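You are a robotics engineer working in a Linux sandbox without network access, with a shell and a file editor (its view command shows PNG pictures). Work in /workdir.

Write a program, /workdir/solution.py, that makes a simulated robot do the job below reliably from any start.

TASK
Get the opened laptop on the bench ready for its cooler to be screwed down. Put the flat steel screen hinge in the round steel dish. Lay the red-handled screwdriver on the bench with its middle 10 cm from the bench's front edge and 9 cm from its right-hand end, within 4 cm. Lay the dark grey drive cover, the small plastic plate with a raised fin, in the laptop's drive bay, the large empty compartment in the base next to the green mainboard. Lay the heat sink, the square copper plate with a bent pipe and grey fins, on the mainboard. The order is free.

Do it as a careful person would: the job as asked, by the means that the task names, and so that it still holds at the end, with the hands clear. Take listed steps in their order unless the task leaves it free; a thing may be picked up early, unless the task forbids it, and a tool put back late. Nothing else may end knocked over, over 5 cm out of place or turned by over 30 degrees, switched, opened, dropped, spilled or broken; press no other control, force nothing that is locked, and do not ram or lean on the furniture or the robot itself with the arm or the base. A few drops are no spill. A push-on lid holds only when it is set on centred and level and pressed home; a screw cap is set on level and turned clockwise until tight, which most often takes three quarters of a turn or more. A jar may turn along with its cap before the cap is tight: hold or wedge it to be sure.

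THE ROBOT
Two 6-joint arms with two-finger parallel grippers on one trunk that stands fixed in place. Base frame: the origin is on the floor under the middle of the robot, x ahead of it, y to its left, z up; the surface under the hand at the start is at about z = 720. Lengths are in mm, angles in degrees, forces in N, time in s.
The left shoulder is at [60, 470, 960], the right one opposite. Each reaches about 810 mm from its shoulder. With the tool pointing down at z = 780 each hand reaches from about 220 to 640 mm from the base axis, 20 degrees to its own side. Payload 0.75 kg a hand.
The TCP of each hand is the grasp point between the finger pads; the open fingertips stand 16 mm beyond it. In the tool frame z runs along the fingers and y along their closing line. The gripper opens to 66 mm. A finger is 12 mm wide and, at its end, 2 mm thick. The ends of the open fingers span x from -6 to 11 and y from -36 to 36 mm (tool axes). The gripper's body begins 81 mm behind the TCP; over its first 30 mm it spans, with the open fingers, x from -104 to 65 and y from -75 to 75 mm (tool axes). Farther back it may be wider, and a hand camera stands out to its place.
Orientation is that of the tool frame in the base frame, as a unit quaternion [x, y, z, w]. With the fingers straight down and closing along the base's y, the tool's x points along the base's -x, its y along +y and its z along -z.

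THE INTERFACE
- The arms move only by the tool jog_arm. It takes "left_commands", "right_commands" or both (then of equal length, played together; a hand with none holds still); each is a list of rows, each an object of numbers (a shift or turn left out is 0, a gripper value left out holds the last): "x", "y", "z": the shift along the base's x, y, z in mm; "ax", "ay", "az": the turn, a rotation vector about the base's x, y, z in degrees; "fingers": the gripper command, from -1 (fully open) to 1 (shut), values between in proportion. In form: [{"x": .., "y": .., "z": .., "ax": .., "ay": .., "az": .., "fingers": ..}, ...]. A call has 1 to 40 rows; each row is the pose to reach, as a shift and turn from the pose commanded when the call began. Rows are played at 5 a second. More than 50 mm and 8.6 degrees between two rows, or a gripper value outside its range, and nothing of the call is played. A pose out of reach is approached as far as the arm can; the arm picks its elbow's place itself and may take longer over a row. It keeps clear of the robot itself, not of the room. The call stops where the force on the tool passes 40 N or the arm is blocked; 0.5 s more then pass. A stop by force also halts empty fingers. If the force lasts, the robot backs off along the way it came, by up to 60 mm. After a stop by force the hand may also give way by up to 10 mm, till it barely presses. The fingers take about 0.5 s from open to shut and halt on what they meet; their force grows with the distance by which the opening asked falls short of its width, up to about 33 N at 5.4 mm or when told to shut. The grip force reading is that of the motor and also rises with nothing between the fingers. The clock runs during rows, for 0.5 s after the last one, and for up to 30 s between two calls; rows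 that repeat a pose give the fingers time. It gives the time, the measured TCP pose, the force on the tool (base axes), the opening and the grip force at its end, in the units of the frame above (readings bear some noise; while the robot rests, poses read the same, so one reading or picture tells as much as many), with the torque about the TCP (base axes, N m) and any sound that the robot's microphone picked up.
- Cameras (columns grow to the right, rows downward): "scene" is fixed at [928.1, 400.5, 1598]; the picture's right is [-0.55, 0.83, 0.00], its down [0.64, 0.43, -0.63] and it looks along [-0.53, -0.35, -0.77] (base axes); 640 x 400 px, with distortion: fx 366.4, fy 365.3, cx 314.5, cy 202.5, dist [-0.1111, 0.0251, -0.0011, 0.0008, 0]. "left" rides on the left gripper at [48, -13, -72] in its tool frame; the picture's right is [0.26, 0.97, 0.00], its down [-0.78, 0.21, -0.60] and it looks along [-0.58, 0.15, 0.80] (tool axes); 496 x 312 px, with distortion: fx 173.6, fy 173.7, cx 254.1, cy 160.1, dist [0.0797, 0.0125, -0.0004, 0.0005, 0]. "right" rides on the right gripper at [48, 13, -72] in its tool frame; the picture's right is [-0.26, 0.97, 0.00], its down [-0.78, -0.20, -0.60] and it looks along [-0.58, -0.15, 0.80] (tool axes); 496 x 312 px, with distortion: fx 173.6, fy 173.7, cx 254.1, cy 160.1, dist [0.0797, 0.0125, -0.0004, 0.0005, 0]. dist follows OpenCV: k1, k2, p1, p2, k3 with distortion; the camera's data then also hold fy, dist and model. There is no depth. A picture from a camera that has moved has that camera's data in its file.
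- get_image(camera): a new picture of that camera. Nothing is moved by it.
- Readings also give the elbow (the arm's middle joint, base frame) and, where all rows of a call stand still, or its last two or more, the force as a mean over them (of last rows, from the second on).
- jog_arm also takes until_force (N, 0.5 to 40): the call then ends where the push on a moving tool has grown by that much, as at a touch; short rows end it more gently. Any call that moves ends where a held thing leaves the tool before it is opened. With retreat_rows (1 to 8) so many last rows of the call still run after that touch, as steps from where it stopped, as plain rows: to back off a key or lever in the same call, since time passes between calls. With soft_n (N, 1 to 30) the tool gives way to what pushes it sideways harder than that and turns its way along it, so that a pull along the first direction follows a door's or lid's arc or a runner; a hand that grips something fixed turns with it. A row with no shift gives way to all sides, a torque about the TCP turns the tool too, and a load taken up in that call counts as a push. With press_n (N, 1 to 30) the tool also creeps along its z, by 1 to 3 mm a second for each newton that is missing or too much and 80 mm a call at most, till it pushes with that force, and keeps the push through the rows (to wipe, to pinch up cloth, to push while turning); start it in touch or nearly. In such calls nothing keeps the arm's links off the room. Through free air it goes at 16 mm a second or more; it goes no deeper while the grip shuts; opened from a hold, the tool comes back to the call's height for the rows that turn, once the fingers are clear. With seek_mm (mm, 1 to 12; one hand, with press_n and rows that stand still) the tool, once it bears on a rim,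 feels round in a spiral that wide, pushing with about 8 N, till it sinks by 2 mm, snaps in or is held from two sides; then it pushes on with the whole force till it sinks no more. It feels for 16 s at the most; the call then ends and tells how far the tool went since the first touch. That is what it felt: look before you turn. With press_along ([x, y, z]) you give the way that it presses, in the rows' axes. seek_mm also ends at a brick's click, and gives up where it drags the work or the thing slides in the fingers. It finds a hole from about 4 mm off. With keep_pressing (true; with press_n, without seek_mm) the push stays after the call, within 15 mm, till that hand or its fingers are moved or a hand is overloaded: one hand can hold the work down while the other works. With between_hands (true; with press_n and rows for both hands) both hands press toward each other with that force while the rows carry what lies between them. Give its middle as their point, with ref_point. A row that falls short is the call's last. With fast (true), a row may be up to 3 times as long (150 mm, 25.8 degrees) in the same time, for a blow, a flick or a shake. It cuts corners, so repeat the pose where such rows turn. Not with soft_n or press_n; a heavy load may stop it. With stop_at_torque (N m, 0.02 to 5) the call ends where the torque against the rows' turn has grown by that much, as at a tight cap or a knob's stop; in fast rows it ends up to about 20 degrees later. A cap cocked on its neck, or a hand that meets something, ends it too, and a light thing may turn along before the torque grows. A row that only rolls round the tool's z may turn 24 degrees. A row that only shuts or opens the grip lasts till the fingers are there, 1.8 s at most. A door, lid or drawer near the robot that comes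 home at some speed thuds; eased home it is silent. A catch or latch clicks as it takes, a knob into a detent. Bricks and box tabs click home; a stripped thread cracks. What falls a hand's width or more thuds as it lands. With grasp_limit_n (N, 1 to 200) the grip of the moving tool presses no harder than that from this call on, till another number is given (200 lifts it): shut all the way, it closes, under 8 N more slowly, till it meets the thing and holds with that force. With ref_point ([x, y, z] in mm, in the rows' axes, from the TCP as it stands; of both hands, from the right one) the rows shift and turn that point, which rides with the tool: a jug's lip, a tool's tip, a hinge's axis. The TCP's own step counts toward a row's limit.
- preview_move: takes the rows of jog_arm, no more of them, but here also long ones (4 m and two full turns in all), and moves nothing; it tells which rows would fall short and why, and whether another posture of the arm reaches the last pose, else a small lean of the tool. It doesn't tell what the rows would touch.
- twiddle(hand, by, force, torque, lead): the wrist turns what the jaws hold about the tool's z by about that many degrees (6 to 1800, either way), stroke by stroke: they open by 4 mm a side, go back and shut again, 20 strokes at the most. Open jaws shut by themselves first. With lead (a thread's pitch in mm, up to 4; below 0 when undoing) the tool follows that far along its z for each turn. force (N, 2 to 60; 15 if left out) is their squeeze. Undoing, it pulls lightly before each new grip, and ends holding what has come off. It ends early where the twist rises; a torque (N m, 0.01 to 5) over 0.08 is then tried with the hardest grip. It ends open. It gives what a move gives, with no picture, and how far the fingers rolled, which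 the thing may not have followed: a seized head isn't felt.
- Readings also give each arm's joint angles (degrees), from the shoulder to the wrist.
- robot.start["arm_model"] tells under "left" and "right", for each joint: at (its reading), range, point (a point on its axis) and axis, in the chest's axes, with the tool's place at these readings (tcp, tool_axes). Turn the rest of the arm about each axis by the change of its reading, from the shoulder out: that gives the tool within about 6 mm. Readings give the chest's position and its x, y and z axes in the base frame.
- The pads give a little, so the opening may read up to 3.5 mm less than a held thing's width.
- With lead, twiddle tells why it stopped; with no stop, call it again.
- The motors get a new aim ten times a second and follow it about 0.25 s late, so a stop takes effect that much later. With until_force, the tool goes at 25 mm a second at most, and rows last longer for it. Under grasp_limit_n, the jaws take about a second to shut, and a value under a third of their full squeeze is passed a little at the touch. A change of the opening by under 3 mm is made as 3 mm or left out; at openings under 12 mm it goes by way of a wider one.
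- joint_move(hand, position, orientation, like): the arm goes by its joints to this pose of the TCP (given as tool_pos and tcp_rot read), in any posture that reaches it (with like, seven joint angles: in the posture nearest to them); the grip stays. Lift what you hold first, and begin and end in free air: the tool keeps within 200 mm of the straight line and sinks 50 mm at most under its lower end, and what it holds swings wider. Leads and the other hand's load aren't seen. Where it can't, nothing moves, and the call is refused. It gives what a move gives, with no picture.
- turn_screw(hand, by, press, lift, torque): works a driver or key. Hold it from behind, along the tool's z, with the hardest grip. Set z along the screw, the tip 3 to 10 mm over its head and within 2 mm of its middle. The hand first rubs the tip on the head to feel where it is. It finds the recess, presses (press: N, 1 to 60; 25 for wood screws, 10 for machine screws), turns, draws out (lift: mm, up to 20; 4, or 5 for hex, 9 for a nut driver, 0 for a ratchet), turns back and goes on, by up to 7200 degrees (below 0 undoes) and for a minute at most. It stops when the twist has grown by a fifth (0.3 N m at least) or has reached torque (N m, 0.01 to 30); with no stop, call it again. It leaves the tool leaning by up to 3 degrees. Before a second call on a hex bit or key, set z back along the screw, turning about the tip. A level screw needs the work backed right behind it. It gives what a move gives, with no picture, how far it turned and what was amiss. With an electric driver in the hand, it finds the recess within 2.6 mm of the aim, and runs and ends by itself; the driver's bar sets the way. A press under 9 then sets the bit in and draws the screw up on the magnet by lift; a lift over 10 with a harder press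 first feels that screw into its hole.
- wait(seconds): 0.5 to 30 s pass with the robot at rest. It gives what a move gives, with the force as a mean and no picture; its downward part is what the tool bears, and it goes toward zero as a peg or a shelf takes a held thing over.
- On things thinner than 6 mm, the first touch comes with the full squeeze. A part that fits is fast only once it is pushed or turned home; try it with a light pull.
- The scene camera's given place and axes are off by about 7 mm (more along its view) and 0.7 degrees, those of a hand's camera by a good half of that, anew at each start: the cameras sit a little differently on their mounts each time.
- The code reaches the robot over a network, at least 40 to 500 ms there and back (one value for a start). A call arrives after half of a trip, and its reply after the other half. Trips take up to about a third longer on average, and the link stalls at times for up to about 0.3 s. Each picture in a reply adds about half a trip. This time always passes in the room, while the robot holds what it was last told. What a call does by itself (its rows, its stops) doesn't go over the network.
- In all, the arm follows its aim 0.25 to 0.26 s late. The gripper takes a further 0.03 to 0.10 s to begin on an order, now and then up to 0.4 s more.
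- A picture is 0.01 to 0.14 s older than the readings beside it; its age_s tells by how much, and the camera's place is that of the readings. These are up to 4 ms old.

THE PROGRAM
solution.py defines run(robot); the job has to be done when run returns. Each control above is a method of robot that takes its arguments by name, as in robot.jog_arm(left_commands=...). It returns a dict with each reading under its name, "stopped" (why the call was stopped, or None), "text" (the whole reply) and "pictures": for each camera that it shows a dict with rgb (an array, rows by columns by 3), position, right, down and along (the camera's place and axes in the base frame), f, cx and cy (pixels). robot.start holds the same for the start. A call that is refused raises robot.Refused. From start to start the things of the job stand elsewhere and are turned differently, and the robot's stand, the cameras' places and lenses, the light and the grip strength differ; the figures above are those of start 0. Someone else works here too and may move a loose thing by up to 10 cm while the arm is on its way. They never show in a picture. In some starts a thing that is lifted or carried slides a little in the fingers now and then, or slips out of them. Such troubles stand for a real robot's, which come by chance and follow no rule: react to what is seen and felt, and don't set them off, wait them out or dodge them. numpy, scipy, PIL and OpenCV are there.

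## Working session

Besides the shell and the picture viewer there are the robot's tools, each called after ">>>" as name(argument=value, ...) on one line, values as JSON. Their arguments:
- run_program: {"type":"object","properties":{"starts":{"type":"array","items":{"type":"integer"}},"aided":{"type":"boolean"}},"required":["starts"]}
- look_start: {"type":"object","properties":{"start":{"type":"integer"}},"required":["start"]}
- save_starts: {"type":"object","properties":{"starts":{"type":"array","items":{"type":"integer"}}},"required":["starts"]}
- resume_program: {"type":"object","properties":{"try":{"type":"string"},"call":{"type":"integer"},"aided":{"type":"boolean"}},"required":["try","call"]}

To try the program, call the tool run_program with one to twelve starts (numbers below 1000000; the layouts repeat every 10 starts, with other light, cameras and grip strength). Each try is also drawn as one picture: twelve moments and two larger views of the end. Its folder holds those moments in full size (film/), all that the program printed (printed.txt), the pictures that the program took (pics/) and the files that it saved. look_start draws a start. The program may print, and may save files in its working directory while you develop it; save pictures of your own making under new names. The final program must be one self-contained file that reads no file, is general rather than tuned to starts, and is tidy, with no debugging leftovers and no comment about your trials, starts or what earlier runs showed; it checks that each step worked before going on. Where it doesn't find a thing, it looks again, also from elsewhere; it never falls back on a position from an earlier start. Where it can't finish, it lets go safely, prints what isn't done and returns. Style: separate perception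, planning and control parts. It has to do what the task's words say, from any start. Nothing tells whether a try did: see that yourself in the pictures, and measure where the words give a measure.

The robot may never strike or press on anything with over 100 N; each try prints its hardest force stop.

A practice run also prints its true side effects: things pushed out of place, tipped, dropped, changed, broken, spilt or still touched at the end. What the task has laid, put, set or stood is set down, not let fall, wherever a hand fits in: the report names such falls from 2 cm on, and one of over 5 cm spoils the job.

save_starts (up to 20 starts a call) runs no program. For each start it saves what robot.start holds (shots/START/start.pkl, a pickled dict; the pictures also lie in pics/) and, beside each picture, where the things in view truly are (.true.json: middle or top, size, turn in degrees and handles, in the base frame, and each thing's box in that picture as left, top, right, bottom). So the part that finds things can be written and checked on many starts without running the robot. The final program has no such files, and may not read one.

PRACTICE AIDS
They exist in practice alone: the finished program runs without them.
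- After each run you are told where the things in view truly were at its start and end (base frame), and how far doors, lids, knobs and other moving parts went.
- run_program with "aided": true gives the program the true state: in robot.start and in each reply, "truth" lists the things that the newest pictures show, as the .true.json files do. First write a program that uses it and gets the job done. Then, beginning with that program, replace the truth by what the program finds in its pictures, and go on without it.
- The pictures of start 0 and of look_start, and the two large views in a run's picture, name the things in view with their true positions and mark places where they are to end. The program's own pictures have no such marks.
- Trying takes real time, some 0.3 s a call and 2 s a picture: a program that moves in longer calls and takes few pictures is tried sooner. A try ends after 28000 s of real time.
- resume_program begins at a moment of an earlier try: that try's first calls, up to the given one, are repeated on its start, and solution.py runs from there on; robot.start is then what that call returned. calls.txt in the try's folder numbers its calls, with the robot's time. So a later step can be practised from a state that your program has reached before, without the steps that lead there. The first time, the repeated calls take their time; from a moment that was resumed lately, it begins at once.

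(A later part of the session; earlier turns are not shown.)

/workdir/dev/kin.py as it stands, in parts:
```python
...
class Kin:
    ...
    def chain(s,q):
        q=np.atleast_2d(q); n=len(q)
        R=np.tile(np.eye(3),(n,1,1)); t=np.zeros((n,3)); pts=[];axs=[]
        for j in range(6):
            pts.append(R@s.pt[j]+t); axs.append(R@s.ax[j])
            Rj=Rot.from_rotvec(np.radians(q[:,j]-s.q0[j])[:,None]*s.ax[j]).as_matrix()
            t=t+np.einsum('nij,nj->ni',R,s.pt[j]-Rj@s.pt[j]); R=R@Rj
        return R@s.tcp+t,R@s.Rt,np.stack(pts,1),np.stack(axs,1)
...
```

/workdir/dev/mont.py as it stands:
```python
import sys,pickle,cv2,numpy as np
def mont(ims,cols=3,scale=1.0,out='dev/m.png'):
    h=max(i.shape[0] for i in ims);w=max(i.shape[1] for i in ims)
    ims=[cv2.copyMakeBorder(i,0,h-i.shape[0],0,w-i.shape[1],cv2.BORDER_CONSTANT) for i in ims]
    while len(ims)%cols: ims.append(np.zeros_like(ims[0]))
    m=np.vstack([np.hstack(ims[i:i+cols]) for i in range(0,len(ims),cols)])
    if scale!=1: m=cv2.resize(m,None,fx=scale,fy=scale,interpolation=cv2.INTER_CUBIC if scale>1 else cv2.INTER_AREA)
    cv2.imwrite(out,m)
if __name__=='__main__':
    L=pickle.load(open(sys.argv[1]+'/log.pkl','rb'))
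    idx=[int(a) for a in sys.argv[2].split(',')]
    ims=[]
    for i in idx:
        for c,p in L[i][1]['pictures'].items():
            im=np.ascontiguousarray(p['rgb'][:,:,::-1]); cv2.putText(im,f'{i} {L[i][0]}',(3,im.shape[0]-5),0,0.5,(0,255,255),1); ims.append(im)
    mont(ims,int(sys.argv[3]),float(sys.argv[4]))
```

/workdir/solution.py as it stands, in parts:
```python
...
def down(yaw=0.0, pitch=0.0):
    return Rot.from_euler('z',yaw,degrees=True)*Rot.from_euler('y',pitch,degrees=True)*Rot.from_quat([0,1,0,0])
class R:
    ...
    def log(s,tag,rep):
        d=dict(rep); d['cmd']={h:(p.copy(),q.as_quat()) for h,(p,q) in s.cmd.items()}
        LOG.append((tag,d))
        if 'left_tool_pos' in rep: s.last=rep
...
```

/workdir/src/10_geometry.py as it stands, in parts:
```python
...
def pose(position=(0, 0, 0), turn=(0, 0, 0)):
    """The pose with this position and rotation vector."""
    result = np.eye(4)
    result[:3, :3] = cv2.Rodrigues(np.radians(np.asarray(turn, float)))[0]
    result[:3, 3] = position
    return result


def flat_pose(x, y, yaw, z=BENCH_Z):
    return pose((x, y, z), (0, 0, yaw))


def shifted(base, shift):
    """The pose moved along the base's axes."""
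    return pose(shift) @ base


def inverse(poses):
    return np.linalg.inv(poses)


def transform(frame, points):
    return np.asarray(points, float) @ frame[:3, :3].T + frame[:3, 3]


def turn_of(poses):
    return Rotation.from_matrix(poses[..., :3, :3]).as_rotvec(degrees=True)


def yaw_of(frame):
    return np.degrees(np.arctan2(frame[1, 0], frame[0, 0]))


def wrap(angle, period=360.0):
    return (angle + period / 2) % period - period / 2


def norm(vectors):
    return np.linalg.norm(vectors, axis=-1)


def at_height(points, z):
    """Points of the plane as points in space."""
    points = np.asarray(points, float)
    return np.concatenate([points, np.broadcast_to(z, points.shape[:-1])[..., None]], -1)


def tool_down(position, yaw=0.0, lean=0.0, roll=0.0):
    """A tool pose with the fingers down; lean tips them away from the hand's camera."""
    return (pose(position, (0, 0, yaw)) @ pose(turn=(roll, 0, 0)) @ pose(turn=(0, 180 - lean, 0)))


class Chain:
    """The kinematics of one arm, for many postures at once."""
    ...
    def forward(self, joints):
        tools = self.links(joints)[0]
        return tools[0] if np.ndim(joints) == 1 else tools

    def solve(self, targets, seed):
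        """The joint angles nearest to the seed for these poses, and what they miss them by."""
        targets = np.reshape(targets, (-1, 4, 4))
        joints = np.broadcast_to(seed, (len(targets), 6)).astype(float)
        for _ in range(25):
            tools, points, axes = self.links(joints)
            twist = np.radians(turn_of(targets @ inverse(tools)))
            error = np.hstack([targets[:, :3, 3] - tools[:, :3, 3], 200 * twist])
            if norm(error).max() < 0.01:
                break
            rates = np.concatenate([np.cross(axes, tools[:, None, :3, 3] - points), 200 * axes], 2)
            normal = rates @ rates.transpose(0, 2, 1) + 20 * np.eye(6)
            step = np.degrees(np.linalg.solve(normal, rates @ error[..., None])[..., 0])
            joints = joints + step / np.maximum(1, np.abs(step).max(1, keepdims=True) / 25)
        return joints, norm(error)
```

```bash
cd /workdir/src; cat > 20_shapes.py <<'EOF'
# ======================================================================================
# Shapes of the things
# ======================================================================================

# The laptop's frame lies on the bench under the middle of its base, x towards the screen.
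BOARD_Z = 15.5
BOARD_OUTLINE = np.array([
    (68, 61), (64.2, -30), (57, -87.5), (47.5, -95), (43.5, -107.5), (47.5, -121.2), (57.5, -128),
    (58.2, -148.2), (25, -149.5), (24.5, -163), (14, -163), (14, -153), (-105, -153), (-105, -163),
    (-121, -163), (-121, -54), (-56.2, -50.8), (-39.5, -31.2), (-38, 29), (30.5, 29.5), (32, 40),
    (41.2, 42), (43, 61)])
SOCKET_OUTLINE = np.array([
    (4.7, -88), (4.7, -140), (-4.7, -140), (-8.8, -134.2), (-26.5, -134.2), (-30.5, -140),
    (-40, -140), (-40, -88), (-30.5, -88), (-26.5, -94.2), (-8.8, -94.2), (-4.7, -88)])
SOCKET_WINDOW = (-17.9, -114.2, 22.2, 24.5)
STEEL_STRIP = (90, 50.6, 42, 161)
# Landmarks: x, y and height above the board, and for the dark patches their size.
DARK_PATCHES = np.array([
    (38.5, -10, 0.3, 12, 12), (3.5, 8.2, 0.3, 14.5, 14), (-23.8, -12, 0.3, 6, 20),
    (-25.8, -38.8, 0.3, 6, 6), (-40.8, -58, 0.3, 7, 18), (20.2, -29.8, 0.3, 6.5, 5),
    (46.2, -65.8, 0.3, 6, 6), (36, -137.5, 0.3, 7, 7), (49.8, -141.5, 0.3, 5.5, 5.5),
    (-44.5, -131.8, 0.3, 8, 6), (-77.8, -69.8, 0.3, 8.5, 9), (-95.5, -139.8, 0.3, 10, 9),
    (57, 32.5, 1, 6, 6), (92.2, 121.8, 1, 9.5, 10), (105, 68, 1, 3.5, 8.5),
    (74.2, 56.5, 1, 2.5, 7.5), (74.2, 86.8, 1, 2.5, 11.5)])
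COPPER_RINGS = np.array([
    (49.5, 50.2, 0), (17.8, -157.5, 0), (-51, -84, 0), (-113.8, -60, 0), (-111.8, -155.5, 0)])
SCREW_BOSSES = np.array([
    (37.8, 162.8, -1.5), (47.2, 104.5, -2), (-110.2, 146.8, -1), (-110, 81.8, -1.2),
    (-113.8, 23.5, -1.7)])
SOCKET_HOLES = np.array([
    (-0.2, -88, 0.6), (-0.2, -140, 0.6), (-35.2, -88, 0.6), (-35.2, -140, 0.6)])


EOF
cat > 30_picture.py <<'EOF'
# ======================================================================================
# Perception: pictures
# ======================================================================================

def camera_frame(data):
    frame = pose(data["position"])
    axes = np.transpose([data["right"], data["down"], data["along"]])
    frame[:3, :3] = Rotation.from_matrix(axes).as_matrix()
    return frame


class Picture:
    """One picture with its camera's place, which the calibration may put right."""

    def __init__(self, data, hand=None, joints=None, opening=None):
        self.rgb = np.asarray(data["rgb"], np.float32)
        self.focal = np.array([data["f"], data.get("fy", data["f"])])
        self.centre = np.array([data["cx"], data["cy"]])
        self.dist = np.array(data.get("dist", np.zeros(5)), float)
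        self.frame = camera_frame(data)
        self.hand, self.joints, self.opening = hand, joints, opening
        self.clear = np.ones(self.rgb.shape[:2], np.float32)

    def lens(self, local):
        """The pixels of points given in the camera's own axes."""
        depth = np.maximum(local[..., 2], 1.0)
        x, y = local[..., 0] / depth, local[..., 1] / depth
        k1, k2, p1, p2, k3 = self.dist
        r2 = np.minimum(x * x + y * y, 3.0)
        gain = 1 + r2 * (k1 + r2 * (k2 + r2 * k3))
        u = x * gain + 2 * p1 * x * y + p2 * (r2 + 2 * x * x)
        v = y * gain + p1 * (r2 + 2 * y * y) + 2 * p2 * x * y
        return np.stack([u, v], -1) * self.focal + self.centre

    def project(self, points):
        return self.lens((points - self.frame[:3, 3]) @ self.frame[:3, :3])

    def read(self, image, pixels):
        """The image's values at these pixels; zero beyond its border."""
        grid = pixels.reshape(-1, pixels.shape[-2], 2).astype(np.float32)
        values = cv2.remap(image, grid, None, cv2.INTER_LINEAR)
        return values.reshape(pixels.shape[:-1] + image.shape[2:])

    def sample(self, points):
        """The colours at these points in space, and whether they are in view."""
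        pixels = self.project(points)
        return self.read(self.rgb, pixels), self.read(self.clear, pixels) > 0.99

    def sharpness(self, points):
        """Pixels per mm on a level surface at these points."""
        depth = np.maximum((points - self.frame[:3, 3]) @ self.frame[:3, 2], 1.0)
        return self.focal[0] * np.sqrt(np.abs(self.frame[2, 3] - points[..., 2]) / depth ** 3)


def plane_grid(frame, half_x, half_y, step):
    """Points on the frame's xy plane: rows follow its x and columns its y."""
    xs, ys = (np.arange(-int(half / step), int(half / step) + 1) * step for half in (half_x, half_y))
    return transform(frame, at_height(np.stack(np.meshgrid(xs, ys, indexing="ij"), -1), 0.0))


class Drawing:
    """A square top view that is drawn in mm about its middle."""

    def __init__(self, half, step, channels=()):
        self.step, self.middle = step, int(half / step)
        self.image = np.zeros((2 * self.middle + 1,) * 2 + channels, np.uint8)

    def polygon(self, outline, colour):
        pixels = (np.asarray(outline)[:, 1::-1] / self.step + self.middle) * 16
        cv2.fillPoly(self.image, [pixels.round().astype(np.int32)], colour, shift=4)

    def box(self, x, y, size_x, size_y, colour):
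        self.polygon(rectangle(x, y, size_x, size_y), colour)

    def disc(self, x, y, radius, colour):
        self.polygon(circle(radius) + (x, y), colour)


def ramp(values, low, high):
    return np.clip((values - low) / (high - low), 0, 1).astype(np.float32)


def greenness(rgb):
    red, green, blue = np.moveaxis(rgb, -1, 0)
    return ramp((green - red) / (green + 15), 0.1, 0.3) * ramp(blue / (green + 1), 0.3, 0.45)


def peak(scores):
    """The row and column of the highest score, finer than a pixel, or None at the border."""
    row, column = np.unravel_index(np.argmax(scores), scores.shape)
    if not (0 < row < scores.shape[0] - 1 and 0 < column < scores.shape[1] - 1):
        return None
    lines = scores[row - 1:row + 2, column], scores[row, column - 1:column + 2]
    return np.add((row, column), [(a - c) / (2 * (a - 2 * b + c) - 1e-9) for a, b, c in lines])


EOF
cat >> 10_geometry.py <<'EOF'
def rectangle(x, y, size_x, size_y):
    return np.array([(-1, -1), (1, -1), (1, 1), (-1, 1)]) * (size_x / 2, size_y / 2) + (x, y)


def circle(radius, count=24):
    angles = np.linspace(0, 2 * np.pi, count, endpoint=False)
    return radius * np.stack([np.cos(angles), np.sin(angles)], -1)


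EOF
cat > 31_board.py <<'EOF'
# ======================================================================================
# Perception: the mainboard as a reference, and the arms' calibration
# ======================================================================================

def draw_board(step):
    green, dark, copper, steel = (60, 150, 95), (50, 50, 55), (225, 175, 130), (220, 225, 230)
    drawing = Drawing(180, step, (3,))
    drawing.image[:] = 30
    drawing.polygon(BOARD_OUTLINE, green)
    drawing.box(*STEEL_STRIP, (150, 150, 140))
    drawing.polygon(SOCKET_OUTLINE, steel)
    drawing.box(*SOCKET_WINDOW, green)
    drawing.box(-113, -155.5, 16, 15, (200, 150, 110))
    for x, y, _, size_x, size_y in DARK_PATCHES:
        drawing.box(x, y, size_x, size_y, dark)
    for spots, outer, inner, rim, core in ((COPPER_RINGS, 4.5, 1.5, copper, dark),
                                           (SCREW_BOSSES, 4, 1.3, (170, 165, 145), dark),
                                           (SOCKET_HOLES, 4.8, 2.2, steel, green)):
        for x, y, _ in spots:
            drawing.disc(x, y, outer, rim)
            drawing.disc(x, y, inner, core)
    return drawing


class BoardFinder:
    """Finds the mainboard by its green shape and then by its chips, rings and holes."""

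    PATCH = 10
    COARSE = 3.0

    def __init__(self):
        drawing = draw_board(0.25)
        self.image = cv2.GaussianBlur(drawing.image.astype(np.float32), (0, 0), 3)
        self.marks = np.vstack([DARK_PATCHES[:, :3], COPPER_RINGS, SCREW_BOSSES, SOCKET_HOLES,
                                [SOCKET_WINDOW[:2] + (0.6,)]]) + (0, 0, BOARD_Z)
        sizes = np.r_[DARK_PATCHES[:, 3:].max(1), np.full(14, 9), 24]
        self.patches = [self.colours(plane_grid(pose(mark), size / 2 + 3, size / 2 + 3, 1))
                        for mark, size in zip(self.marks, sizes)]

    def colours(self, points):
        """What the bare laptop looks like at these points of its own frame."""
        pixels = (points[..., 1::-1] + 180) * 4
        return cv2.remap(self.image, pixels.astype(np.float32), None, cv2.INTER_LINEAR)

    def outline_match(self, picture, guess, reach, turns):
        """The laptop's pose at which the board's shape covers the most green, and that share."""
        board = guess @ pose((0, 0, BOARD_Z))
        grid = plane_grid(board, 180 + reach, 180 + reach, self.COARSE)
        colours, seen = picture.sample(grid)
        evidence = (2 * greenness(colours) - 1) * seen
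        best = (-np.inf, guess)
        for turn in turns:
            local = plane_grid(pose(turn=(0, 0, -turn)), 180, 180, self.COARSE)
            green = greenness(self.colours(local))
            shape = green - 0.5 * (cv2.dilate(green, np.ones((9, 9))) - green)
            scores = cv2.matchTemplate(evidence.astype(np.float32), shape, cv2.TM_CCORR)
            spot = np.unravel_index(np.argmax(scores), scores.shape)
            shift = (np.array(spot) - (np.array(scores.shape) - 1) / 2) * self.COARSE
            if scores.max() / green.sum() > best[0]:
                best = (scores.max() / green.sum(), guess @ flat_pose(*shift, turn, 0))
        return best[1], best[0]

    def landmarks(self, picture, laptop, reach):
        """The indices and pixels of the landmarks that show near their expected places."""
        found, pixels = [], []
        for index, (mark, patch) in enumerate(zip(self.marks, self.patches)):
            frame = laptop @ pose(mark)
            half = len(patch) // 2 + reach
            colours, seen = picture.sample(plane_grid(frame, half, half, 1))
            if picture.sharpness(frame[:3, 3]) < 0.4 or not seen[reach:-reach, reach:-reach].all():
                continue
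            scores = cv2.matchTemplate(colours, patch, cv2.TM_CCOEFF_NORMED)
            spot = peak(scores)
            if spot is not None and scores.max() > 0.6:
                found.append(index)
                pixels.append(picture.project(transform(frame, [*(spot - reach), 0])))
        return np.array(found, int), np.reshape(pixels, (-1, 2))

    def measure(self, picture, laptop):
        """Points of the laptop's frame and their pixels, or None where too little shows."""
        for coarse in (False, True):
            guess = laptop
            if coarse:
                guess = self.outline_match(picture, laptop, 90, np.arange(-12, 13, 3))[0]
            for reach in (9, 6, 3):
                found, pixels = self.landmarks(picture, guess, reach)
                if len(found) < 6:
                    break
                guess, misses = self.fit(picture, guess, self.marks[found], pixels)
            else:
                good = misses < 1.2
                if good.sum() >= 7 and good.mean() > 0.7:
                    return self.marks[found[good]], pixels[good]
        return None

    @staticmethod
    def fit(picture, laptop, points, pixels):
        """Where the laptop seems to lie, if the camera's place is taken as it is."""
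        def moved(change):
            return picture.frame @ pose(change[:3], change[3:]) @ inverse(picture.frame) @ laptop

        def misses(change):
            return picture.project(transform(moved(change), points)) - pixels

        def residuals(change):
            return np.r_[misses(change).ravel(), change[:3] / 40, change[3:] / 10]

        change = np.zeros(6)
        for scale in (4.0, 0.7):
            change = least_squares(residuals, change, loss="cauchy", f_scale=scale, max_nfev=20).x
        return moved(change), norm(misses(change))


EOF
cat > ../dev/build.py <<'EOF'
import glob,sys
def source(extra=(),upto='99'):
    return ''.join(open(f).read() for f in sorted(glob.glob('/workdir/src/*.py')) if f.split('/')[-1][:2]<=upto)+''.join(open(f).read() for f in extra)
if __name__=='__main__':
    open('/workdir/solution.py','w').write(source(sys.argv[1:]).rstrip()+'\n')
EOF
cd ../dev; cat > lib.py <<'EOF'
import os
os.environ.setdefault('OMP_NUM_THREADS','1'); os.environ.setdefault('OPENBLAS_NUM_THREADS','1')
import pickle,time,json,glob,sys
from build import source
open('/workdir/dev/_sol.py','w').write(source())
from _sol import *
from mont import mont
cv2.setNumThreads(1)
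np.set_printoptions(suppress=True,linewidth=200,precision=2)
def load(run): return pickle.load(open(f'/workdir/runs/{run}/log.pkl','rb'))
def u8(a): return np.ascontiguousarray(np.clip(a,0,255).astype(np.uint8)[:,:,::-1])
EOF
cat > t12.py <<'EOF'
from lib import *
views,P,cnt=pickle.load(open('views4.pkl','rb'))
B=BoardFinder(); t=time.time(); out=[]; obs=[]
for k,v in enumerate(views):
    pic=Picture(v['pic']); fm=np.load(f"fm_{v['run']}_{v['hand']}.npy"); pic.clear=cv2.erode((fm>95).astype(np.float32),np.ones((5,5)))
    lap=flat_pose(v['lap'][0]+7,v['lap'][1]-8,1)
    r=B.measure(pic,lap)
    true=np.eye(4); true[:3,:3]=v['R']; true[:3,3]=v['P']-[0,0,720.]
    if r is None: print('none',k,v['n'],v['pos']); continue
    pic.frame=true; e=pic.project(r[0])-r[1]
    out.append((len(e),np.sqrt((e**2).sum(1).mean())))
    if out[-1][1]>1: print('bad',k,out[-1],v['n'])
    if v['n']>=25: obs.append((pic,r))
print(time.time()-t,np.percentile(out,[5,50,95],axis=0))
for m in B.marks:
    o=[(pic,r[1][i]) for pic,r in obs for i in range(len(r[0])) if np.allclose(r[0][i],m)]
    if len(o)<5: print(m,'few'); continue
    s=least_squares(lambda p:np.concatenate([pic.project(p)-uv for pic,uv in o]),m,loss='soft_l1',f_scale=0.3)
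    print(m,len(o),(s.x-[0,0,15.5]).round(1),'%.2f'%np.sqrt((s.fun**2).mean()))
EOF
python3 t12.py
```

```text
none 3 60 [378.9  73.3 793.4]
none 29 31 [405.9 204.5 939.6]
none 37 61 [367.2  22.9 809.3]
none 39 13 [ 489.  -147.2  916.6]
none 52 20 [ 405.  -138.5  859.9]
none 66 22 [333.3 -75.4 877.2]
none 69 18 [461.3 -82.4 811.1]
none 81 25 [386.4 144.2 823.2]
none 85 71 [282.2  20.4 802. ]
none 133 21 [ 296.7 -141.3  871.5]
none 158 39 [445.6 264.6 934. ]
none 165 18 [335.2 211.7 812.2]
none 187 18 [349.  -67.7 934.7]
none 211 28 [373.7 -12.5 817.9]
none 214 20 [369.4 -22.1 897.3]
none 216 16 [326.8 -37.  881.6]
none 217 17 [327.2 -36.2 879.9]
none 264 15 [338.1 -69.8 943.1]
none 269 21 [324.3 -97.  900.1]
none 280 21 [327.4 -93.2 862.1]
none 281 18 [345.1 -83.8 881.4]
none 284 20 [368.4 -37.6 791.5]
137.86893725395203 [[ 8.    0.29]
 [16.    0.43]
 [23.    0.63]]
[ 38.5 -10.   15.8] 164 [38.6 -9.7  0.2] 0.11
[ 3.5  8.2 15.8] 161 [3.5 8.  0.3] 0.17
[-23.8 -12.   15.8] 144 [-23.8 -11.9   0.5] 0.16
[-25.8 -38.8  15.8] 185 [-25.6 -38.5   0.3] 0.13
[-40.8 -58.   15.8] 157 [-40.7 -58.    0.2] 0.12
[ 20.2 -29.8  15.8] 187 [ 20.5 -30.    0.2] 0.14
[ 46.2 -65.8  15.8] 167 [ 46.7 -66.1  -0.1] 0.18
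[  36.  -137.5   15.8] 153 [  36.7 -138.    -0.6] 0.19
[  49.8 -141.5   15.8] 136 [  50.9 -142.4   -0.9] 0.31
[ -44.5 -131.8   15.8] 161 [ -44.4 -132.1   -0.1] 0.18
[-77.8 -69.8  15.8] 157 [-77.7 -70.    0.3] 0.11
[ -95.5 -139.8   15.8] 116 [ -95.4 -139.9   -0.1] 0.25
[57.  32.5 16.5] 111 [56.4 32.2  0.3] 0.14
[ 92.2 121.8  16.5] 90 [ 91.2 121.5   1.3] 0.11
[105.   68.   16.5] 100 [104.8  67.8   0.6] 0.17
[74.2 56.5 16.5] 78 [73.9 56.5  0.7] 0.16
[74.2 86.8 16.5] few
[49.5 50.2 15.5] 139 [49.4 50.2  0.2] 0.09
[  17.8 -157.5   15.5] few
[-51.  -84.   15.5] 175 [-50.7 -84.   -0.2] 0.08
[-113.8  -60.    15.5] 113 [-113.9  -59.9    0.1] 0.12
[-111.8 -155.5   15.5] 110 [-111.6 -155.8   -0.6] 0.17
[ 37.8 162.8  14. ] 81 [ 38.2 163.3  -1.2] 0.10
[ 47.2 104.5  13.5] 101 [ 48.4 105.5  -1.8] 0.10
[-110.2  146.8   14.5] 57 [-110.2  147.2   -0.6] 0.13
[-110.    81.8   14.3] 78 [-110.    82.1   -1.1] 0.13
[-113.8   23.5   13.8] 89 [-114.2   24.2   -1.6] 0.12
[ -0.2 -88.   16.1] 174 [ -0.2 -88.    0.7] 0.09
[  -0.2 -140.    16.1] 157 [  -0.2 -139.9    0.4] 0.10
[-35.2 -88.   16.1] 168 [-35.5 -88.    0.8] 0.09
[ -35.2 -140.    16.1] 158 [ -35.5 -140.     0.4] 0.10
[ -17.9 -114.2   16.1] 142 [ -17.9 -113.9    0.8] 0.11
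```

```bash
cd /workdir/src; python3 - <<'EOF'
s=open('20_shapes.py').read()
a=s.index('DARK_PATCHES'); 
s=s[:a]+'''DARK_PATCHES = np.array([
    (38.6, -9.7, 0.2, 12, 12), (3.5, 8, 0.3, 14.5, 14), (-23.8, -11.9, 0.5, 6, 20),
    (-25.6, -38.5, 0.3, 6, 6), (-40.7, -58, 0.2, 7, 18), (20.5, -30, 0.2, 6.5, 5),
    (46.7, -66.1, 0, 6, 6), (36.7, -138, -0.5, 7, 7), (50.8, -142.3, -0.7, 5.5, 5.5),
    (-44.4, -132.1, 0, 8, 6), (-77.7, -70, 0.3, 8.5, 9), (-95.4, -139.9, 0, 10, 9),
    (56.4, 32.2, 0.3, 6, 6), (91.2, 121.5, 1.3, 9.5, 10), (104.8, 67.8, 0.6, 3.5, 8.5),
    (73.9, 56.5, 0.7, 2.5, 7.5)])
COPPER_RINGS = np.array([
    (49.4, 50.2, 0.2), (-50.7, -84, -0.2), (-113.9, -59.9, 0.1), (-111.6, -155.8, -0.6)])
SCREW_BOSSES = np.array([
    (38.2, 163.3, -1.2), (48.4, 105.5, -1.8), (-110.2, 147.2, -0.6), (-110, 82.1, -1.1),
    (-114.2, 24.2, -1.6)])
SOCKET_HOLES = np.array([
    (-0.2, -88, 0.7), (-0.2, -139.9, 0.4), (-35.5, -88, 0.8), (-35.5, -140, 0.4)])


'''
s=s.replace('(-17.9, -114.2, 22.2','(-17.9, -113.9, 22.2')
open('20_shapes.py','w').write(s)
s=open('31_board.py').read()
s=s.replace("sizes = np.r_[DARK_PATCHES[:, 3:].max(1), np.full(14, 9), 24]","rounds = len(self.marks) - len(DARK_PATCHES) - 1\n        sizes = np.r_[DARK_PATCHES[:, 3:].max(1), np.full(rounds, 9), max(SOCKET_WINDOW[2:])]").replace("    PATCH = 10\n","")
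open('31_board.py','w').write(s)
s=open('10_geometry.py').read()
s=s.replace('''        return joints, norm(error)

''','''        return joints, norm(error)

    def posture(self, targets):
        """The same, in the arm's usual posture with the elbow up and the fingers down."""
        targets = np.reshape(targets, (-1, 4, 4))
        seeds = np.tile(self.home, (len(targets), 1))
        bearings = [np.degrees(np.arctan2(*(place - self.points[0]).T[1::-1]))
                    for place in (targets[:, :3, 3], self.tool[:3, 3])]
        seeds[:, 0] += (bearings[0] - bearings[1]) * np.sign(self.axes[0, 2])
        turn = targets @ inverse(self.forward(seeds))
        seeds[:, 5] += np.degrees(np.arctan2(turn[:, 1, 0], turn[:, 0, 0])) * np.sign(self.axes[5, 2])
        joints, misses = self.solve(targets, seeds)
        return wrap(joints), misses

''')
open('10_geometry.py','w').write(s)
EOF
cat > 32_calib.py <<'EOF'
class Calibration:
    """The joints' offsets, the hand cameras' mounts and the laptop's pose that fit all views."""

    SPREAD = np.array([1.5, 0.8, 0.8, 3, 1.5, 3, 4, 4, 4, 0.3, 0.3, 0.3])
    LAPTOP_SPREAD = np.array([20, 20, 3.0])

    def __init__(self, chains, mounts, laptop):
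        self.chains, self.given_mounts = chains, mounts
        self.errors = {hand: np.zeros(12) for hand in HANDS}
        self.laptop = laptop
        self.views = []
        self.finger_edges = {}

    def offsets(self, hand):
        return self.errors[hand][:6]

    def mount(self, hand, errors=None):
        errors = self.errors[hand] if errors is None else errors
        return pose(errors[6:9]) @ self.given_mounts[hand] @ pose(turn=errors[9:])

    def tool(self, hand, joints):
        return self.chains[hand].forward(joints + self.offsets(hand))

    def camera(self, hand, joints):
        return self.tool(hand, joints) @ self.mount(hand)

    def add_view(self, picture, points, pixels):
        self.views.append((picture, points, pixels))
        self.refit()

    def refit(self):
        first = self.laptop

        def residuals(values):
            laptop = first @ flat_pose(*values[24:], 0)
            parts = [values / np.r_[self.SPREAD, self.SPREAD, self.LAPTOP_SPREAD]]
            for hand, errors in zip(HANDS, values[:24].reshape(2, 12)):
                views = [view for view in self.views if view[0].hand == hand]
                if not views:
                    continue
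                mount = self.mount(hand, errors)
                joints = np.array([picture.joints for picture, _, _ in views]) + errors[:6]
                into_camera = inverse(self.chains[hand].forward(joints) @ mount) @ laptop
                for (picture, points, pixels), frame in zip(views, into_camera):
                    parts.append((picture.lens(transform(frame, points)) - pixels).ravel())
                if hand in self.finger_edges:
                    parts.append(self.finger_edges[hand](mount))
            return np.concatenate(parts)

        start = np.r_[self.errors["left"], self.errors["right"], 0, 0, 0]
        values = least_squares(residuals, start, loss="soft_l1", f_scale=2, max_nfev=25).x
        self.errors = dict(zip(HANDS, values[:24].reshape(2, 12)))
        self.laptop = first @ flat_pose(*values[24:], 0)


EOF
cat > 60_arm.py <<'EOF'
# ======================================================================================
# Control
# ======================================================================================

class Link:
    """The robot's calls, with its newest readings."""

    def __init__(self, robot):
        self.robot, self.readings = robot, robot.start

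    def call(self, name, **arguments):
        reply = getattr(self.robot, name)(**arguments)
        if "left_tool_pos" in reply:
            self.readings = reply
        return reply

    def tool(self, hand):
        frame = pose(self.readings[hand + "_tool_pos"])
        frame[:3, :3] = Rotation.from_quat(self.readings[hand + "_tcp_rot"]).as_matrix()
        return frame


class Arm:
    """Moves one hand to true poses; each joint's command leads by the play its friction makes."""

    PLAY = np.array([0.17, 1.0, 0.55, 0.2, 0.25, 0.2])
    FULL_OPENING = 66.0

    def __init__(self, link, hand, calibration):
        self.link, self.hand, self.calibration = link, hand, calibration
        self.chain = calibration.chains[hand]
        self.lead = np.zeros(6)

    @property
    def joints(self):
        angles = np.array(self.link.readings[self.hand + "_joint angles"])[Chain.MOVING]
        return self.chain.solve(self.link.tool(self.hand), angles)[0][0]

    @property
    def tool(self):
        return self.calibration.tool(self.hand, self.joints)

    @property
    def opening(self):
        return self.link.readings[self.hand + "_gripper_width"]

    def path_to(self, target, start, step):
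        """Joint readings along a straight line; the hand turns the way its joints allow."""
        offsets = self.calibration.offsets(self.hand)
        ends = np.array([start + offsets, self.chain.posture(target)[0][0]])
        first, last = self.chain.forward(ends)
        distance = norm(last[:3, 3] - first[:3, 3])
        count = int(max(distance / step, np.abs(ends[1] - ends[0]).max() / 7)) + 1
        shares = np.arange(1, count + 1)[:, None] / count
        seeds = ends[0] + shares * (ends[1] - ends[0])
        poses = self.chain.forward(seeds)
        poses[:, :3, 3] = first[:3, 3] + shares * (last[:3, 3] - first[:3, 3])
        return self.chain.solve(poses, seeds)[0] - offsets

    def follow(self, path, opening=None, **options):
        """Plays a path of joint readings; returns why it was stopped, if it was."""
        for part in np.array_split(path, (len(path) - 1) // 18 + 1):
            before = self.joints
            commands, lead, last = [before + self.lead], self.lead, before
            for joints in part:
                moving = np.abs(joints - last) > 0.04
                lead = np.where(moving, self.PLAY * np.sign(joints - last), lead)
                last = np.where(moving, joints, last)
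                commands.append(last + lead)
            rows = self.rows(np.array(commands), opening)
            reply = self.link.call("jog_arm", **{self.hand + "_commands": rows}, **options)
            self.lead = np.clip(commands[-1] - self.joints, -self.PLAY, self.PLAY)
            if reply["stopped"]:
                self.lead = np.zeros(6)
                return reply["stopped"]
        return None

    def rows(self, commands, opening):
        tools = self.chain.forward(commands)
        sizes = np.maximum(norm(np.diff(tools[:, :3, 3], axis=0)) / 48,
                           norm(turn_of(tools[1:] @ inverse(tools[:-1]))) / 8.3)
        finer = np.vstack([np.linspace(a, b, int(size) + 2)[1:]
                           for a, b, size in zip(commands, commands[1:], sizes)])
        targets = self.chain.forward(finer)
        changes = np.hstack([targets[:, :3, 3] - tools[0, :3, 3], turn_of(targets @ inverse(tools[0]))])
        rows = [dict(zip(("x", "y", "z", "ax", "ay", "az"), change)) for change in changes.tolist()]
        if opening is not None:
            for row in rows:
                row["fingers"] = self.finger_command(opening)
        return rows

    def finger_command(self, opening):
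        return float(np.clip(1 - 2 * opening / self.FULL_OPENING, -1, 1))

    def move(self, *targets, step=35.0, opening=None, **options):
        path = [self.joints]
        for target in targets:
            path.extend(self.path_to(target, path[-1], step))
        return self.follow(np.array(path[1:]), opening, **options)

    def miss(self, target):
        """How far the hand is from a pose; a degree counts as a millimetre."""
        tool = self.tool
        return max(norm(tool[:3, 3] - target[:3, 3]), norm(turn_of(tool @ inverse(target))))

    def settle(self, target, tolerance=1.0, tries=4):
        for _ in range(tries):
            if self.miss(target) < tolerance or self.move(target):
                break
        return self.miss(target)

    def set_fingers(self, opening, seconds=0.4, **options):
        rows = [{"fingers": self.finger_command(opening)}] * int(round(5 * seconds))
        self.link.call("jog_arm", **{self.hand + "_commands": rows}, **options)
        return self.opening


EOF
cd ../dev; cat > proxy.py <<'EOF'
import pickle, time
LOG=[]
class Proxy:
    def __init__(s,r):
        s._r=r; s.start=r.start; LOG.append(('start',dict(r.start))); s.tag=''
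    def __getattr__(s,name):
        f=getattr(s._r,name)
        if not callable(f) or isinstance(f,type): return f
        def g(**kw):
            rep=f(**kw); d=dict(rep); d['call']=(name,kw); LOG.append((s.tag,d)); return rep
        return g
def save_log(): pickle.dump(LOG,open('log.pkl','wb'))
EOF
cat > x1.py <<'EOF'
def run(robot):
    robot=Proxy(robot)
    try: go(robot)
    finally: save_log()
def go(robot):
    T={t['name']:t for t in robot.start['truth']}
    link=Link(robot); st=robot.start
    chains={h:Chain(st['arm_model'][h],st['chest position']) for h in HANDS}
    mounts={h:inverse(link.tool(h))@camera_frame(st['pictures'][h]) for h in HANDS}
    B=BoardFinder()
    lap,sc=B.outline_match(Picture(st['pictures']['scene']),flat_pose(450,100,0),200,np.arange(-20,21,2))
    print('scene',lap[:2,3],yaw_of(lap),sc,T['opened laptop']['centre'])
    cal=Calibration(chains,mounts,lap)
    arms={h:Arm(link,h,cal) for h in HANDS}
    errs=[]
    def snap(h,tag):
        robot.tag=tag
        a=arms[h]; d=link.call('get_image',camera=h)['pictures'][h]
        q=a.chain.solve(camera_frame(d)@inverse(mounts[h]),a.joints)[0][0]
        p=Picture(d,h,q,a.opening); p.frame=cal.camera(h,q)
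        LOG[-1][1]['q']=q; LOG[-1][1]['opening']=a.opening
        p.clear[105:]=cv2.erode((p.rgb.max(2)>70).astype(np.float32),np.ones((3,3)))[105:] if 0 else p.clear[105:]
        return p
    def mv(h,t,**kw):
        a=arms[h]; a.move(t,**kw); e=[a.miss(t)]
        for k in range(2):
            if e[-1]>0.8: a.move(t); e.append(a.miss(t))
        errs.append(e)
    for h,sg in (('left',1),('right',-1)):
        o='right' if h=='left' else 'left'
        arms[o].move(tool_down((330,-sg*400,980)))
        for (x,y,z,yaw,lean) in [(-60,-20,190,0,0),(-50,0,120,-50,0),(-70,-40,100,50,8),(-60,30,150,20,-8),(-80,-60,90,-20,0),(-40,-10,110,80,5),(-40,-10,110,-80,5)]:
            if h=='right': y=-90-y*0.7
            else: y+=20
            t=cal.laptop@tool_down((x,y,z),yaw,lean)
            if chains[h].posture(t)[1][0]>1: print('skip'); continue
            mv(h,t); p=snap(h,'cal'); r=B.measure(p,cal.laptop)
            if r is None: print('no board'); continue
            e=norm(p.project(transform(cal.laptop,r[0]))-r[1]).mean()
            cal.add_view(p,*r); LOG[-1][1]['marks']=r
            print(h,len(r[0]),'%.1f'%e,end='; ')
        print(cal.errors[h].round(1),cal.laptop[:2,3].round(1),round(yaw_of(cal.laptop),2))
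        names=['copper heat sink','grey drive cover'] if h=='left' else ['steel screen hinge','red screwdriver','screw dish']
        for n in names:
            c=np.array(T[n]['centre']); top=T[n]['foot_top_z'][1]
            arms[h].move(tool_down((*arms[h].tool[:2,3],880)))
            arms[h].move(tool_down((min(c[0],520),c[1],880)))
            snap(h,'look')
            for t in LOG[-1][1]['truth']: T[t['name']]=t
            c=np.array(T[n]['centre'])
            for yaw in (-110,-70,-35,0,35,70,110):
                for dz,back,lean in ((38,0,0),(60,45,25)) if 'dish' not in n else ((90,10,0),):
                    t=tool_down((c[0],c[1],top+dz),yaw,lean); t=shifted(t,-back*np.array([np.cos(np.radians(yaw)),np.sin(np.radians(yaw)),0]))
                    q,m=chains[h].posture(t)
                    if m[0]>1 or abs(q[0,5])>170: continue
                    mv(h,t); snap(h,n)
            arms[h].move(shifted(arms[h].tool,(0,0,60)))
        mv(h,tool_down((400,620 if h=='left' else -330,900),0,0))
        for w in (66,44,22,0):
            arms[h].set_fingers(w,0.6)
            for k in range(2):
                arms[h].move(tool_down((400+30*k,(620 if h=='left' else -330)+20*k,880),-30*sg+60*k*sg,-20)); snap(h,'fingers')
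        arms[h].set_fingers(66)
    LOG[0][1]['cal']=(cal.errors,cal.laptop,mounts)
    for k in range(3): print('move err',k,np.percentile([e[min(k,len(e)-1)] for e in errs],[50,90,100]).round(1))
EOF
python3 build.py proxy.py x1.py; python3 -m py_compile ../solution.py
```

```text
(no output)
```

>>> run_program(starts=[2], aided=true)

```text
start 2: the program ran to its end; ended at 469 s after 362 calls; force stops 0; side effects: none; picture: runs/007_start2/film.png
truly, at the start (base frame, mm): steel screen hinge middle [315.0, -55.0, 739.0], turned -90.0 degrees; screw dish middle [290.0, -262.0, 741.0], turned 14.0 degrees; red screwdriver middle [585.0, -194.0, 729.0], turned -67.0 degrees; repair bench top [588.0, 383.0, 720.0], turned -90.0 degrees; grey drive cover middle [475.0, 379.0, 733.0], turned 175.0 degrees; laptop drive bay top [383.0, 168.0, 723.0], turned -90.0 degrees; copper heat sink middle [319.0, 482.0, 725.0], turned 45.0 degrees; green mainboard middle [374.0, 18.0, 734.0], turned -90.0 degrees; silver fan rotor middle [482.0, 13.0, 743.0], turned to 0.0 degrees (shut 0.0, open 360.0); silver blower fan middle [488.0, 13.0, 742.0], turned -76.0 degrees; laptop screen lid middle [591.0, 69.0, 835.0], turned to 124.0 degrees (shut 0.0, open 124.0); opened laptop middle [401.0, 70.0, 731.0], turned -90.0 degrees; white ribbon cable middle [582.0, -381.0, 721.0], its own corners [[548.0, -367.0, 720.0], [609.0, -405.0, 720.0], [616.0, -395.0, 720.0], [555.0, -357.0, 720.0]], 100% lying open; small steel bracket middle [676.0, -321.0, 721.0], turned -60.0 degrees; white antenna wire middle [644.0, 254.0, 721.0]
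truly, at the end (base frame, mm): screw dish middle [290.0, -262.0, 741.0], turned 14.0 degrees; red screwdriver middle [585.0, -194.0, 729.0], turned -67.0 degrees; repair bench top [588.0, 383.0, 720.0], turned -90.0 degrees; grey drive cover middle [475.0, 379.0, 733.0], turned 175.0 degrees; laptop drive bay top [379.0, 167.0, 723.0], turned -86.0 degrees; copper heat sink middle [339.0, 394.0, 725.0], turned 46.0 degrees; green mainboard middle [380.0, 16.0, 734.0], turned -86.0 degrees; white ribbon cable middle [582.0, -381.0, 721.0], its own corners [[548.0, -367.0, 720.0], [609.0, -405.0, 720.0], [616.0, -395.0, 720.0], [555.0, -357.0, 720.0]], 100% lying open; small steel bracket middle [676.0, -321.0, 721.0], turned -60.0 degrees; silver blower fan middle [494.0, 18.0, 742.0], turned -73.0 degrees; silver fan rotor middle [487.0, 18.0, 743.0], turned to -0.8 degrees (shut 0.0, open 360.0); opened laptop middle [403.0, 70.0, 731.0], turned -86.0 degrees; laptop screen lid middle [594.0, 82.0, 834.0], turned to 124.3 degrees (shut 0.0, open 124.0); aluminium cover plate middle [540.0, 705.0, 731.0], turned 0.0 degrees; steel drive bracket middle [540.0, 705.0, 725.0], turned 0.0 degrees
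truly, parts that move: silver fan rotor turns from 0 (shut) to 360 (open) degrees: 0 at the start, -0.8 to 0 on the way, -0.8 at the end; laptop screen lid turns from 0 (shut) to 124 (open) degrees: 124 at the start, 124 to 124.3 on the way, 124.3 at the end; mainboard start button slides from 0 (shut) to 1 (open) mm: -0 at the start, -0 to -0 on the way, -0 at the end; grey fan rotor turns from 0 (shut) to 360 (open) degrees: 0 at the start, 0 to 0 on the way, 0 at the end; spray bottle trigger turns from 0 (shut) to 20 (open) degrees: -0 at the start, -0 to -0 on the way, -0 at the end
scene [402.  52.] 0.0 0.7398844 [401.0, 70.0, 731.0]
left 20 9.9; left 20 4.7; left 11 0.9; left 16 1.4; left 18 0.9; left 7 0.4; left 22 0.6; [ 0.1 -0.   0.4  2.1  1.1  0.6 -7.1  2.3  3.9  0.2 -0.3 -0.2] [390.3  66. ] -0.97
right 18 10.5; right 16 1.1; right 22 1.7; right 20 0.5; right 16 0.2; right 22 0.5; right 12 0.8; [ 1.5  0.2 -0.2 -4.1  1.4 -0.4 -0.5  0.6  1.9 -0.1  0.1  0.1] [395.2  69.4] -0.18
move err 0 [ 3.1  7.3 36.5]
move err 1 [ 1.8  9.  33.5]
move err 2 [1.3 4.4 9.6]
```

```bash
cd /workdir/dev; cat > t13.py <<'EOF'
from lib import *
L=load('007_start2')
last=None
for i,(tag,r) in enumerate(L):
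    if 'call' not in r: continue
    for t in r.get('truth',[]):
        if t['name']=='opened laptop' and (t['centre'],t['yaw'])!=last: last=(t['centre'],t['yaw']); print(i,'laptop',last)
    if r['call'][0]=='jog_arm':
        k=list(r['call'][1])[0]; h=k.split('_')[0]; rows=r['call'][1][k]
        if 20<i<60 or 255<i<290: print(i,tag[:6],h[0],len(rows),np.array([rows[-1].get(a,0) for a in ('x','y','z','ax','ay','az')]).round(1),r[h+'_tool_pos'],r[h+'_contact_force'],r['stopped'])
EOF
python3 t13.py
```

```text
1 laptop ([401.0, 70.0, 731.0], -90.0)
21 cal l 14 [ 43.6  52.8  32.2  -2.   -5.5 101. ] [358.3, 78.2, 827.9] [-4.0, 5.6, -6.7] None
22 cal l 1 [ 1.6 -2.9  4.3 -3.5 -0.5  0.2] [361.9, 73.1, 834.0] [11.9, -19.7, -4.1] None
23 cal l 1 [-2.   2.1 -1.9  0.1  0.7 -0.6] [360.7, 74.3, 832.5] [12.0, -17.1, -5.7] None
25 cal l 12 [ -0.2   0.5  -0.3   0.6   2.6 -80.2] [359.5, 76.3, 831.6] [13.7, -18.6, -3.8] None
26 cal l 12 [  1.1   0.3   0.5  -1.2  -6.2 -80.5] [360.5, 76.4, 832.6] [10.0, -14.6, -3.6] None
27 cal l 1 [-1.2 -1.  -0.4 -0.6 -2.8  0.4] [359.8, 76.3, 832.9] [13.1, -16.8, -4.6] None
28 cal l 1 [ -0.5  -0.9 -12.1   1.3   0.6   0.5] [359.8, 76.2, 832.8] [-3.8, 6.1, 1.9] None
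30 cal l 12 [ 3.1 -1.5 66.4 -1.5  3.3 81.3] [363.1, 74.2, 887.6] [-4.4, 8.3, -6.5] None
31 cal l 12 [-39.6 413.2  -9.7   0.4   1.6  -0.4] [325.0, 479.5, 892.1] [14.5, 0.0, -0.8] None
33 look l 16 [  -2.     5.8 -121.3    1.2    2.1 -111.1] [323.5, 488.1, 777.7] [0.0, -0.5, 6.4] None
34 look l 1 [ 2.1 -2.2 -7.9  2.5 -2.7 -0. ] [328.0, 487.0, 771.3] [4.8, 1.4, 6.4] None
35 look l 1 [-2.3 -1.2 -1.4 -0.2  0.2 -0.2] [326.2, 485.7, 768.7] [4.2, 0.1, 7.9] None
37 copper l 6 [ 17.5  47.3  21.7 -22.9   9.1   0.5] [337.2, 530.4, 788.2] [-11.8, -5.4, 3.1] None
38 copper l 1 [ 4.1  2.8 10.   1.3 -1.2 -0.7] [337.4, 531.4, 789.4] [-4.9, -2.0, -7.5] None
39 copper l 1 [-7.1  0.1 -2.9  0.1  0.8  0.4] [335.5, 533.1, 788.6] [12.3, 5.5, -7.0] None
41 copper l 12 [ -9.5 -48.3 -19.2  23.1  -2.8  39.2] [325.0, 487.0, 771.5] [13.6, 1.2, -7.7] None
42 copper l 1 [-5.2 -0.7 -9.7 -0.6  1.2  0.9] [325.6, 485.5, 769.0] [6.1, -1.0, 6.4] None
43 copper l 1 [13.8  0.9 11.9 -0.2 -2.6 -0.2] [326.9, 486.1, 770.2] [-3.3, -0.4, -10.3] None
45 copper l 10 [-30.7  43.2  16.7 -22.8  -5.7  -0.7] [305.5, 529.2, 789.7] [10.5, 4.8, -10.2] None
46 copper l 1 [-1.4  3.1 -1.   0.6 -0.1 -0.1] [304.3, 530.6, 790.1] [11.4, 6.1, -9.4] None
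47 copper l 1 [ 1.2  1.1 -6.7 -0.1  1.2 -0.5] [302.1, 531.3, 787.9] [-8.2, -4.9, 6.5] None
49 copper l 15 [ 15.  -47.2 -21.6  19.8  13.7  34.4] [323.2, 487.2, 768.3] [5.9, 0.7, 7.0] None
50 copper l 1 [ 7.6 -1.3  8.4 -0.3 -2.7  0.5] [324.7, 486.4, 768.3] [9.6, 0.5, -9.1] None
51 copper l 1 [ 1.  -0.1  1.5 -0.5 -0.3  0.1] [326.5, 485.7, 770.6] [12.6, 0.7, -9.7] None
53 copper l 14 [-44.9  27.4  19.  -13.6 -18.2  -0.6] [284.7, 511.7, 792.0] [10.8, 6.7, -8.3] None
54 copper l 1 [-7.7 -1.6 -8.6 -0.4  2.1 -0.2] [279.9, 512.3, 788.8] [4.0, 1.5, 3.9] None
55 copper l 1 [ 7.3  3.2  2.8  0.1 -0.9 -0. ] [280.3, 512.4, 788.8] [-8.8, -5.1, 4.5] None
57 copper l 10 [ 22.9 -13.4 -11.5  -1.5  18.   15.1] [302.6, 501.3, 777.5] [-11.8, -2.8, 3.4] None
58 copper l 9 [ 24.1 -15.1  -8.7  11.4   5.3  17.4] [326.6, 486.6, 768.5] [-11.1, -0.1, 4.9] None
59 copper l 1 [-1.5 -0.3  6.6 -0.5 -1.2  0.7] [327.4, 485.4, 768.9] [12.0, -0.3, -10.3] None
256 steel  r 2 [-0.5  4.3 76.9  1.6 -1.2  0.8] [342.2, -94.6, 868.5] [-1.1, -0.8, -8.2] None
257 steel  r 10 [ -4.4   0.9  -6.4 -18.6  19.8 -48.3] [340.9, -92.1, 879.1] [-10.3, -12.0, -0.4] None
258 steel  r 10 [ -5.1   2.7   5.5 -14.5   3.2 -55.6] [335.6, -88.7, 883.8] [-9.4, -13.9, 0.2] None
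259 steel  r 7 [ 190.  -101.7   -5.9    2.1   -0.3    0.5] [522.7, -188.8, 876.1] [-18.8, -10.9, -2.0] None
261 look r 16 [  66.2   -5.3 -103.7   -2.3    7.6 -110. ] [590.7, -192.6, 778.2] [-35.0, -16.9, 5.8] None
262 look r 1 [-0.5 -0.6  0.9  1.4 -0.8 -0.3] [587.3, -193.8, 766.5] [30.8, 16.1, -7.2] None
263 look r 1 [ 2.9  0.6 12.6  0.5 -0.9 -0. ] [588.9, -193.3, 775.0] [9.4, 5.7, -8.2] None
265 red sc r 6 [ 1.4  0.1  4.1  0.4 -3.7 40. ] [595.6, -190.6, 798.3] [-20.8, -8.5, 0.0] None
266 red sc r 1 [-10.2  -5.  -37.3  -3.1   1.6   0.4] [587.3, -197.6, 767.2] [11.2, 4.9, 1.7] None
267 red sc r 1 [ 7.7  6.8 29.4  0.9 -2.4 -0. ] [591.0, -192.7, 782.3] [-12.0, -6.5, -3.8] None
269 red sc r 5 [-2.2 -1.1 -5.3 -0.5 -2.4 35.2] [589.1, -191.2, 780.9] [-7.3, -1.3, -0.5] None
270 red sc r 1 [ -4.2  -5.  -22.   -1.5   1.3  -0.6] [587.8, -195.2, 770.6] [-20.1, -10.8, 2.7] None
271 red sc r 1 [ 7.   5.6 27.2  1.4 -1.9 -0.3] [593.2, -190.8, 788.1] [-15.8, -7.0, -0.9] None
273 red sc r 5 [-43.8  20.6   7.3 -15.8 -18.6  -1.7] [548.7, -173.4, 785.7] [19.7, 14.6, -5.7] None
274 red sc r 1 [ 4.1  5.6 14.1  0.9 -1.3 -0.2] [550.7, -169.6, 795.3] [0.7, -0.7, -8.5] None
275 red sc r 1 [ 0.8 -2.6  0.4  0.2  0.2 -0.5] [551.0, -169.1, 796.9] [-0.5, -0.7, -7.8] None
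277 red sc r 9 [ 34.5 -27.1 -37.2   8.5  22.   36.7] [590.3, -193.1, 783.1] [-28.2, -12.0, 2.2] None
278 red sc r 1 [-1.7 -0.9 -6.  -1.3 -0.5  1. ] [590.7, -195.1, 778.6] [7.7, 2.9, 3.5] None
279 red sc r 1 [ 3.8  4.  16.   0.4 -1.9 -0. ] [589.3, -194.0, 775.1] [2.2, 0.6, -4.6] None
281 red sc r 8 [-46.8  -4.   23.5  -1.2 -24.9  -2.8] [544.5, -197.8, 798.8] [16.3, 9.2, -6.8] None
282 red sc r 1 [ 0.6 -2.1  0.3  0.7  0.  -1. ] [543.0, -197.6, 799.1] [13.8, 11.3, -6.6] None
283 red sc r 1 [ -0.1  -0.6 -13.8  -1.    1.1   0.2] [543.9, -198.3, 799.5] [-10.1, -6.6, -0.7] None
285 red sc r 9 [ 45.2   4.7 -20.9  -5.1  22.2  37.3] [590.6, -190.9, 782.0] [-27.4, -12.7, 2.2] None
286 red sc r 1 [ 3.6  0.7 13.1 -0.5 -2.   0.6] [591.7, -194.0, 776.0] [27.4, 12.3, -4.4] None
287 red sc r 1 [-1.4  0.8  3.1 -0.4 -0.4 -0.1] [589.6, -194.9, 774.8] [32.2, 12.9, -4.8] None
289 red sc r 9 [-34.7 -30.8  27.8  12.7 -22.2  -3.2] [557.1, -224.1, 809.7] [15.8, 6.8, -6.4] None
293 laptop ([402.0, 69.0, 736.0], -89.0)
295 laptop ([402.0, 70.0, 732.0], -87.0)
296 laptop ([403.0, 70.0, 732.0], -87.0)
297 laptop ([403.0, 70.0, 731.0], -86.0)
```

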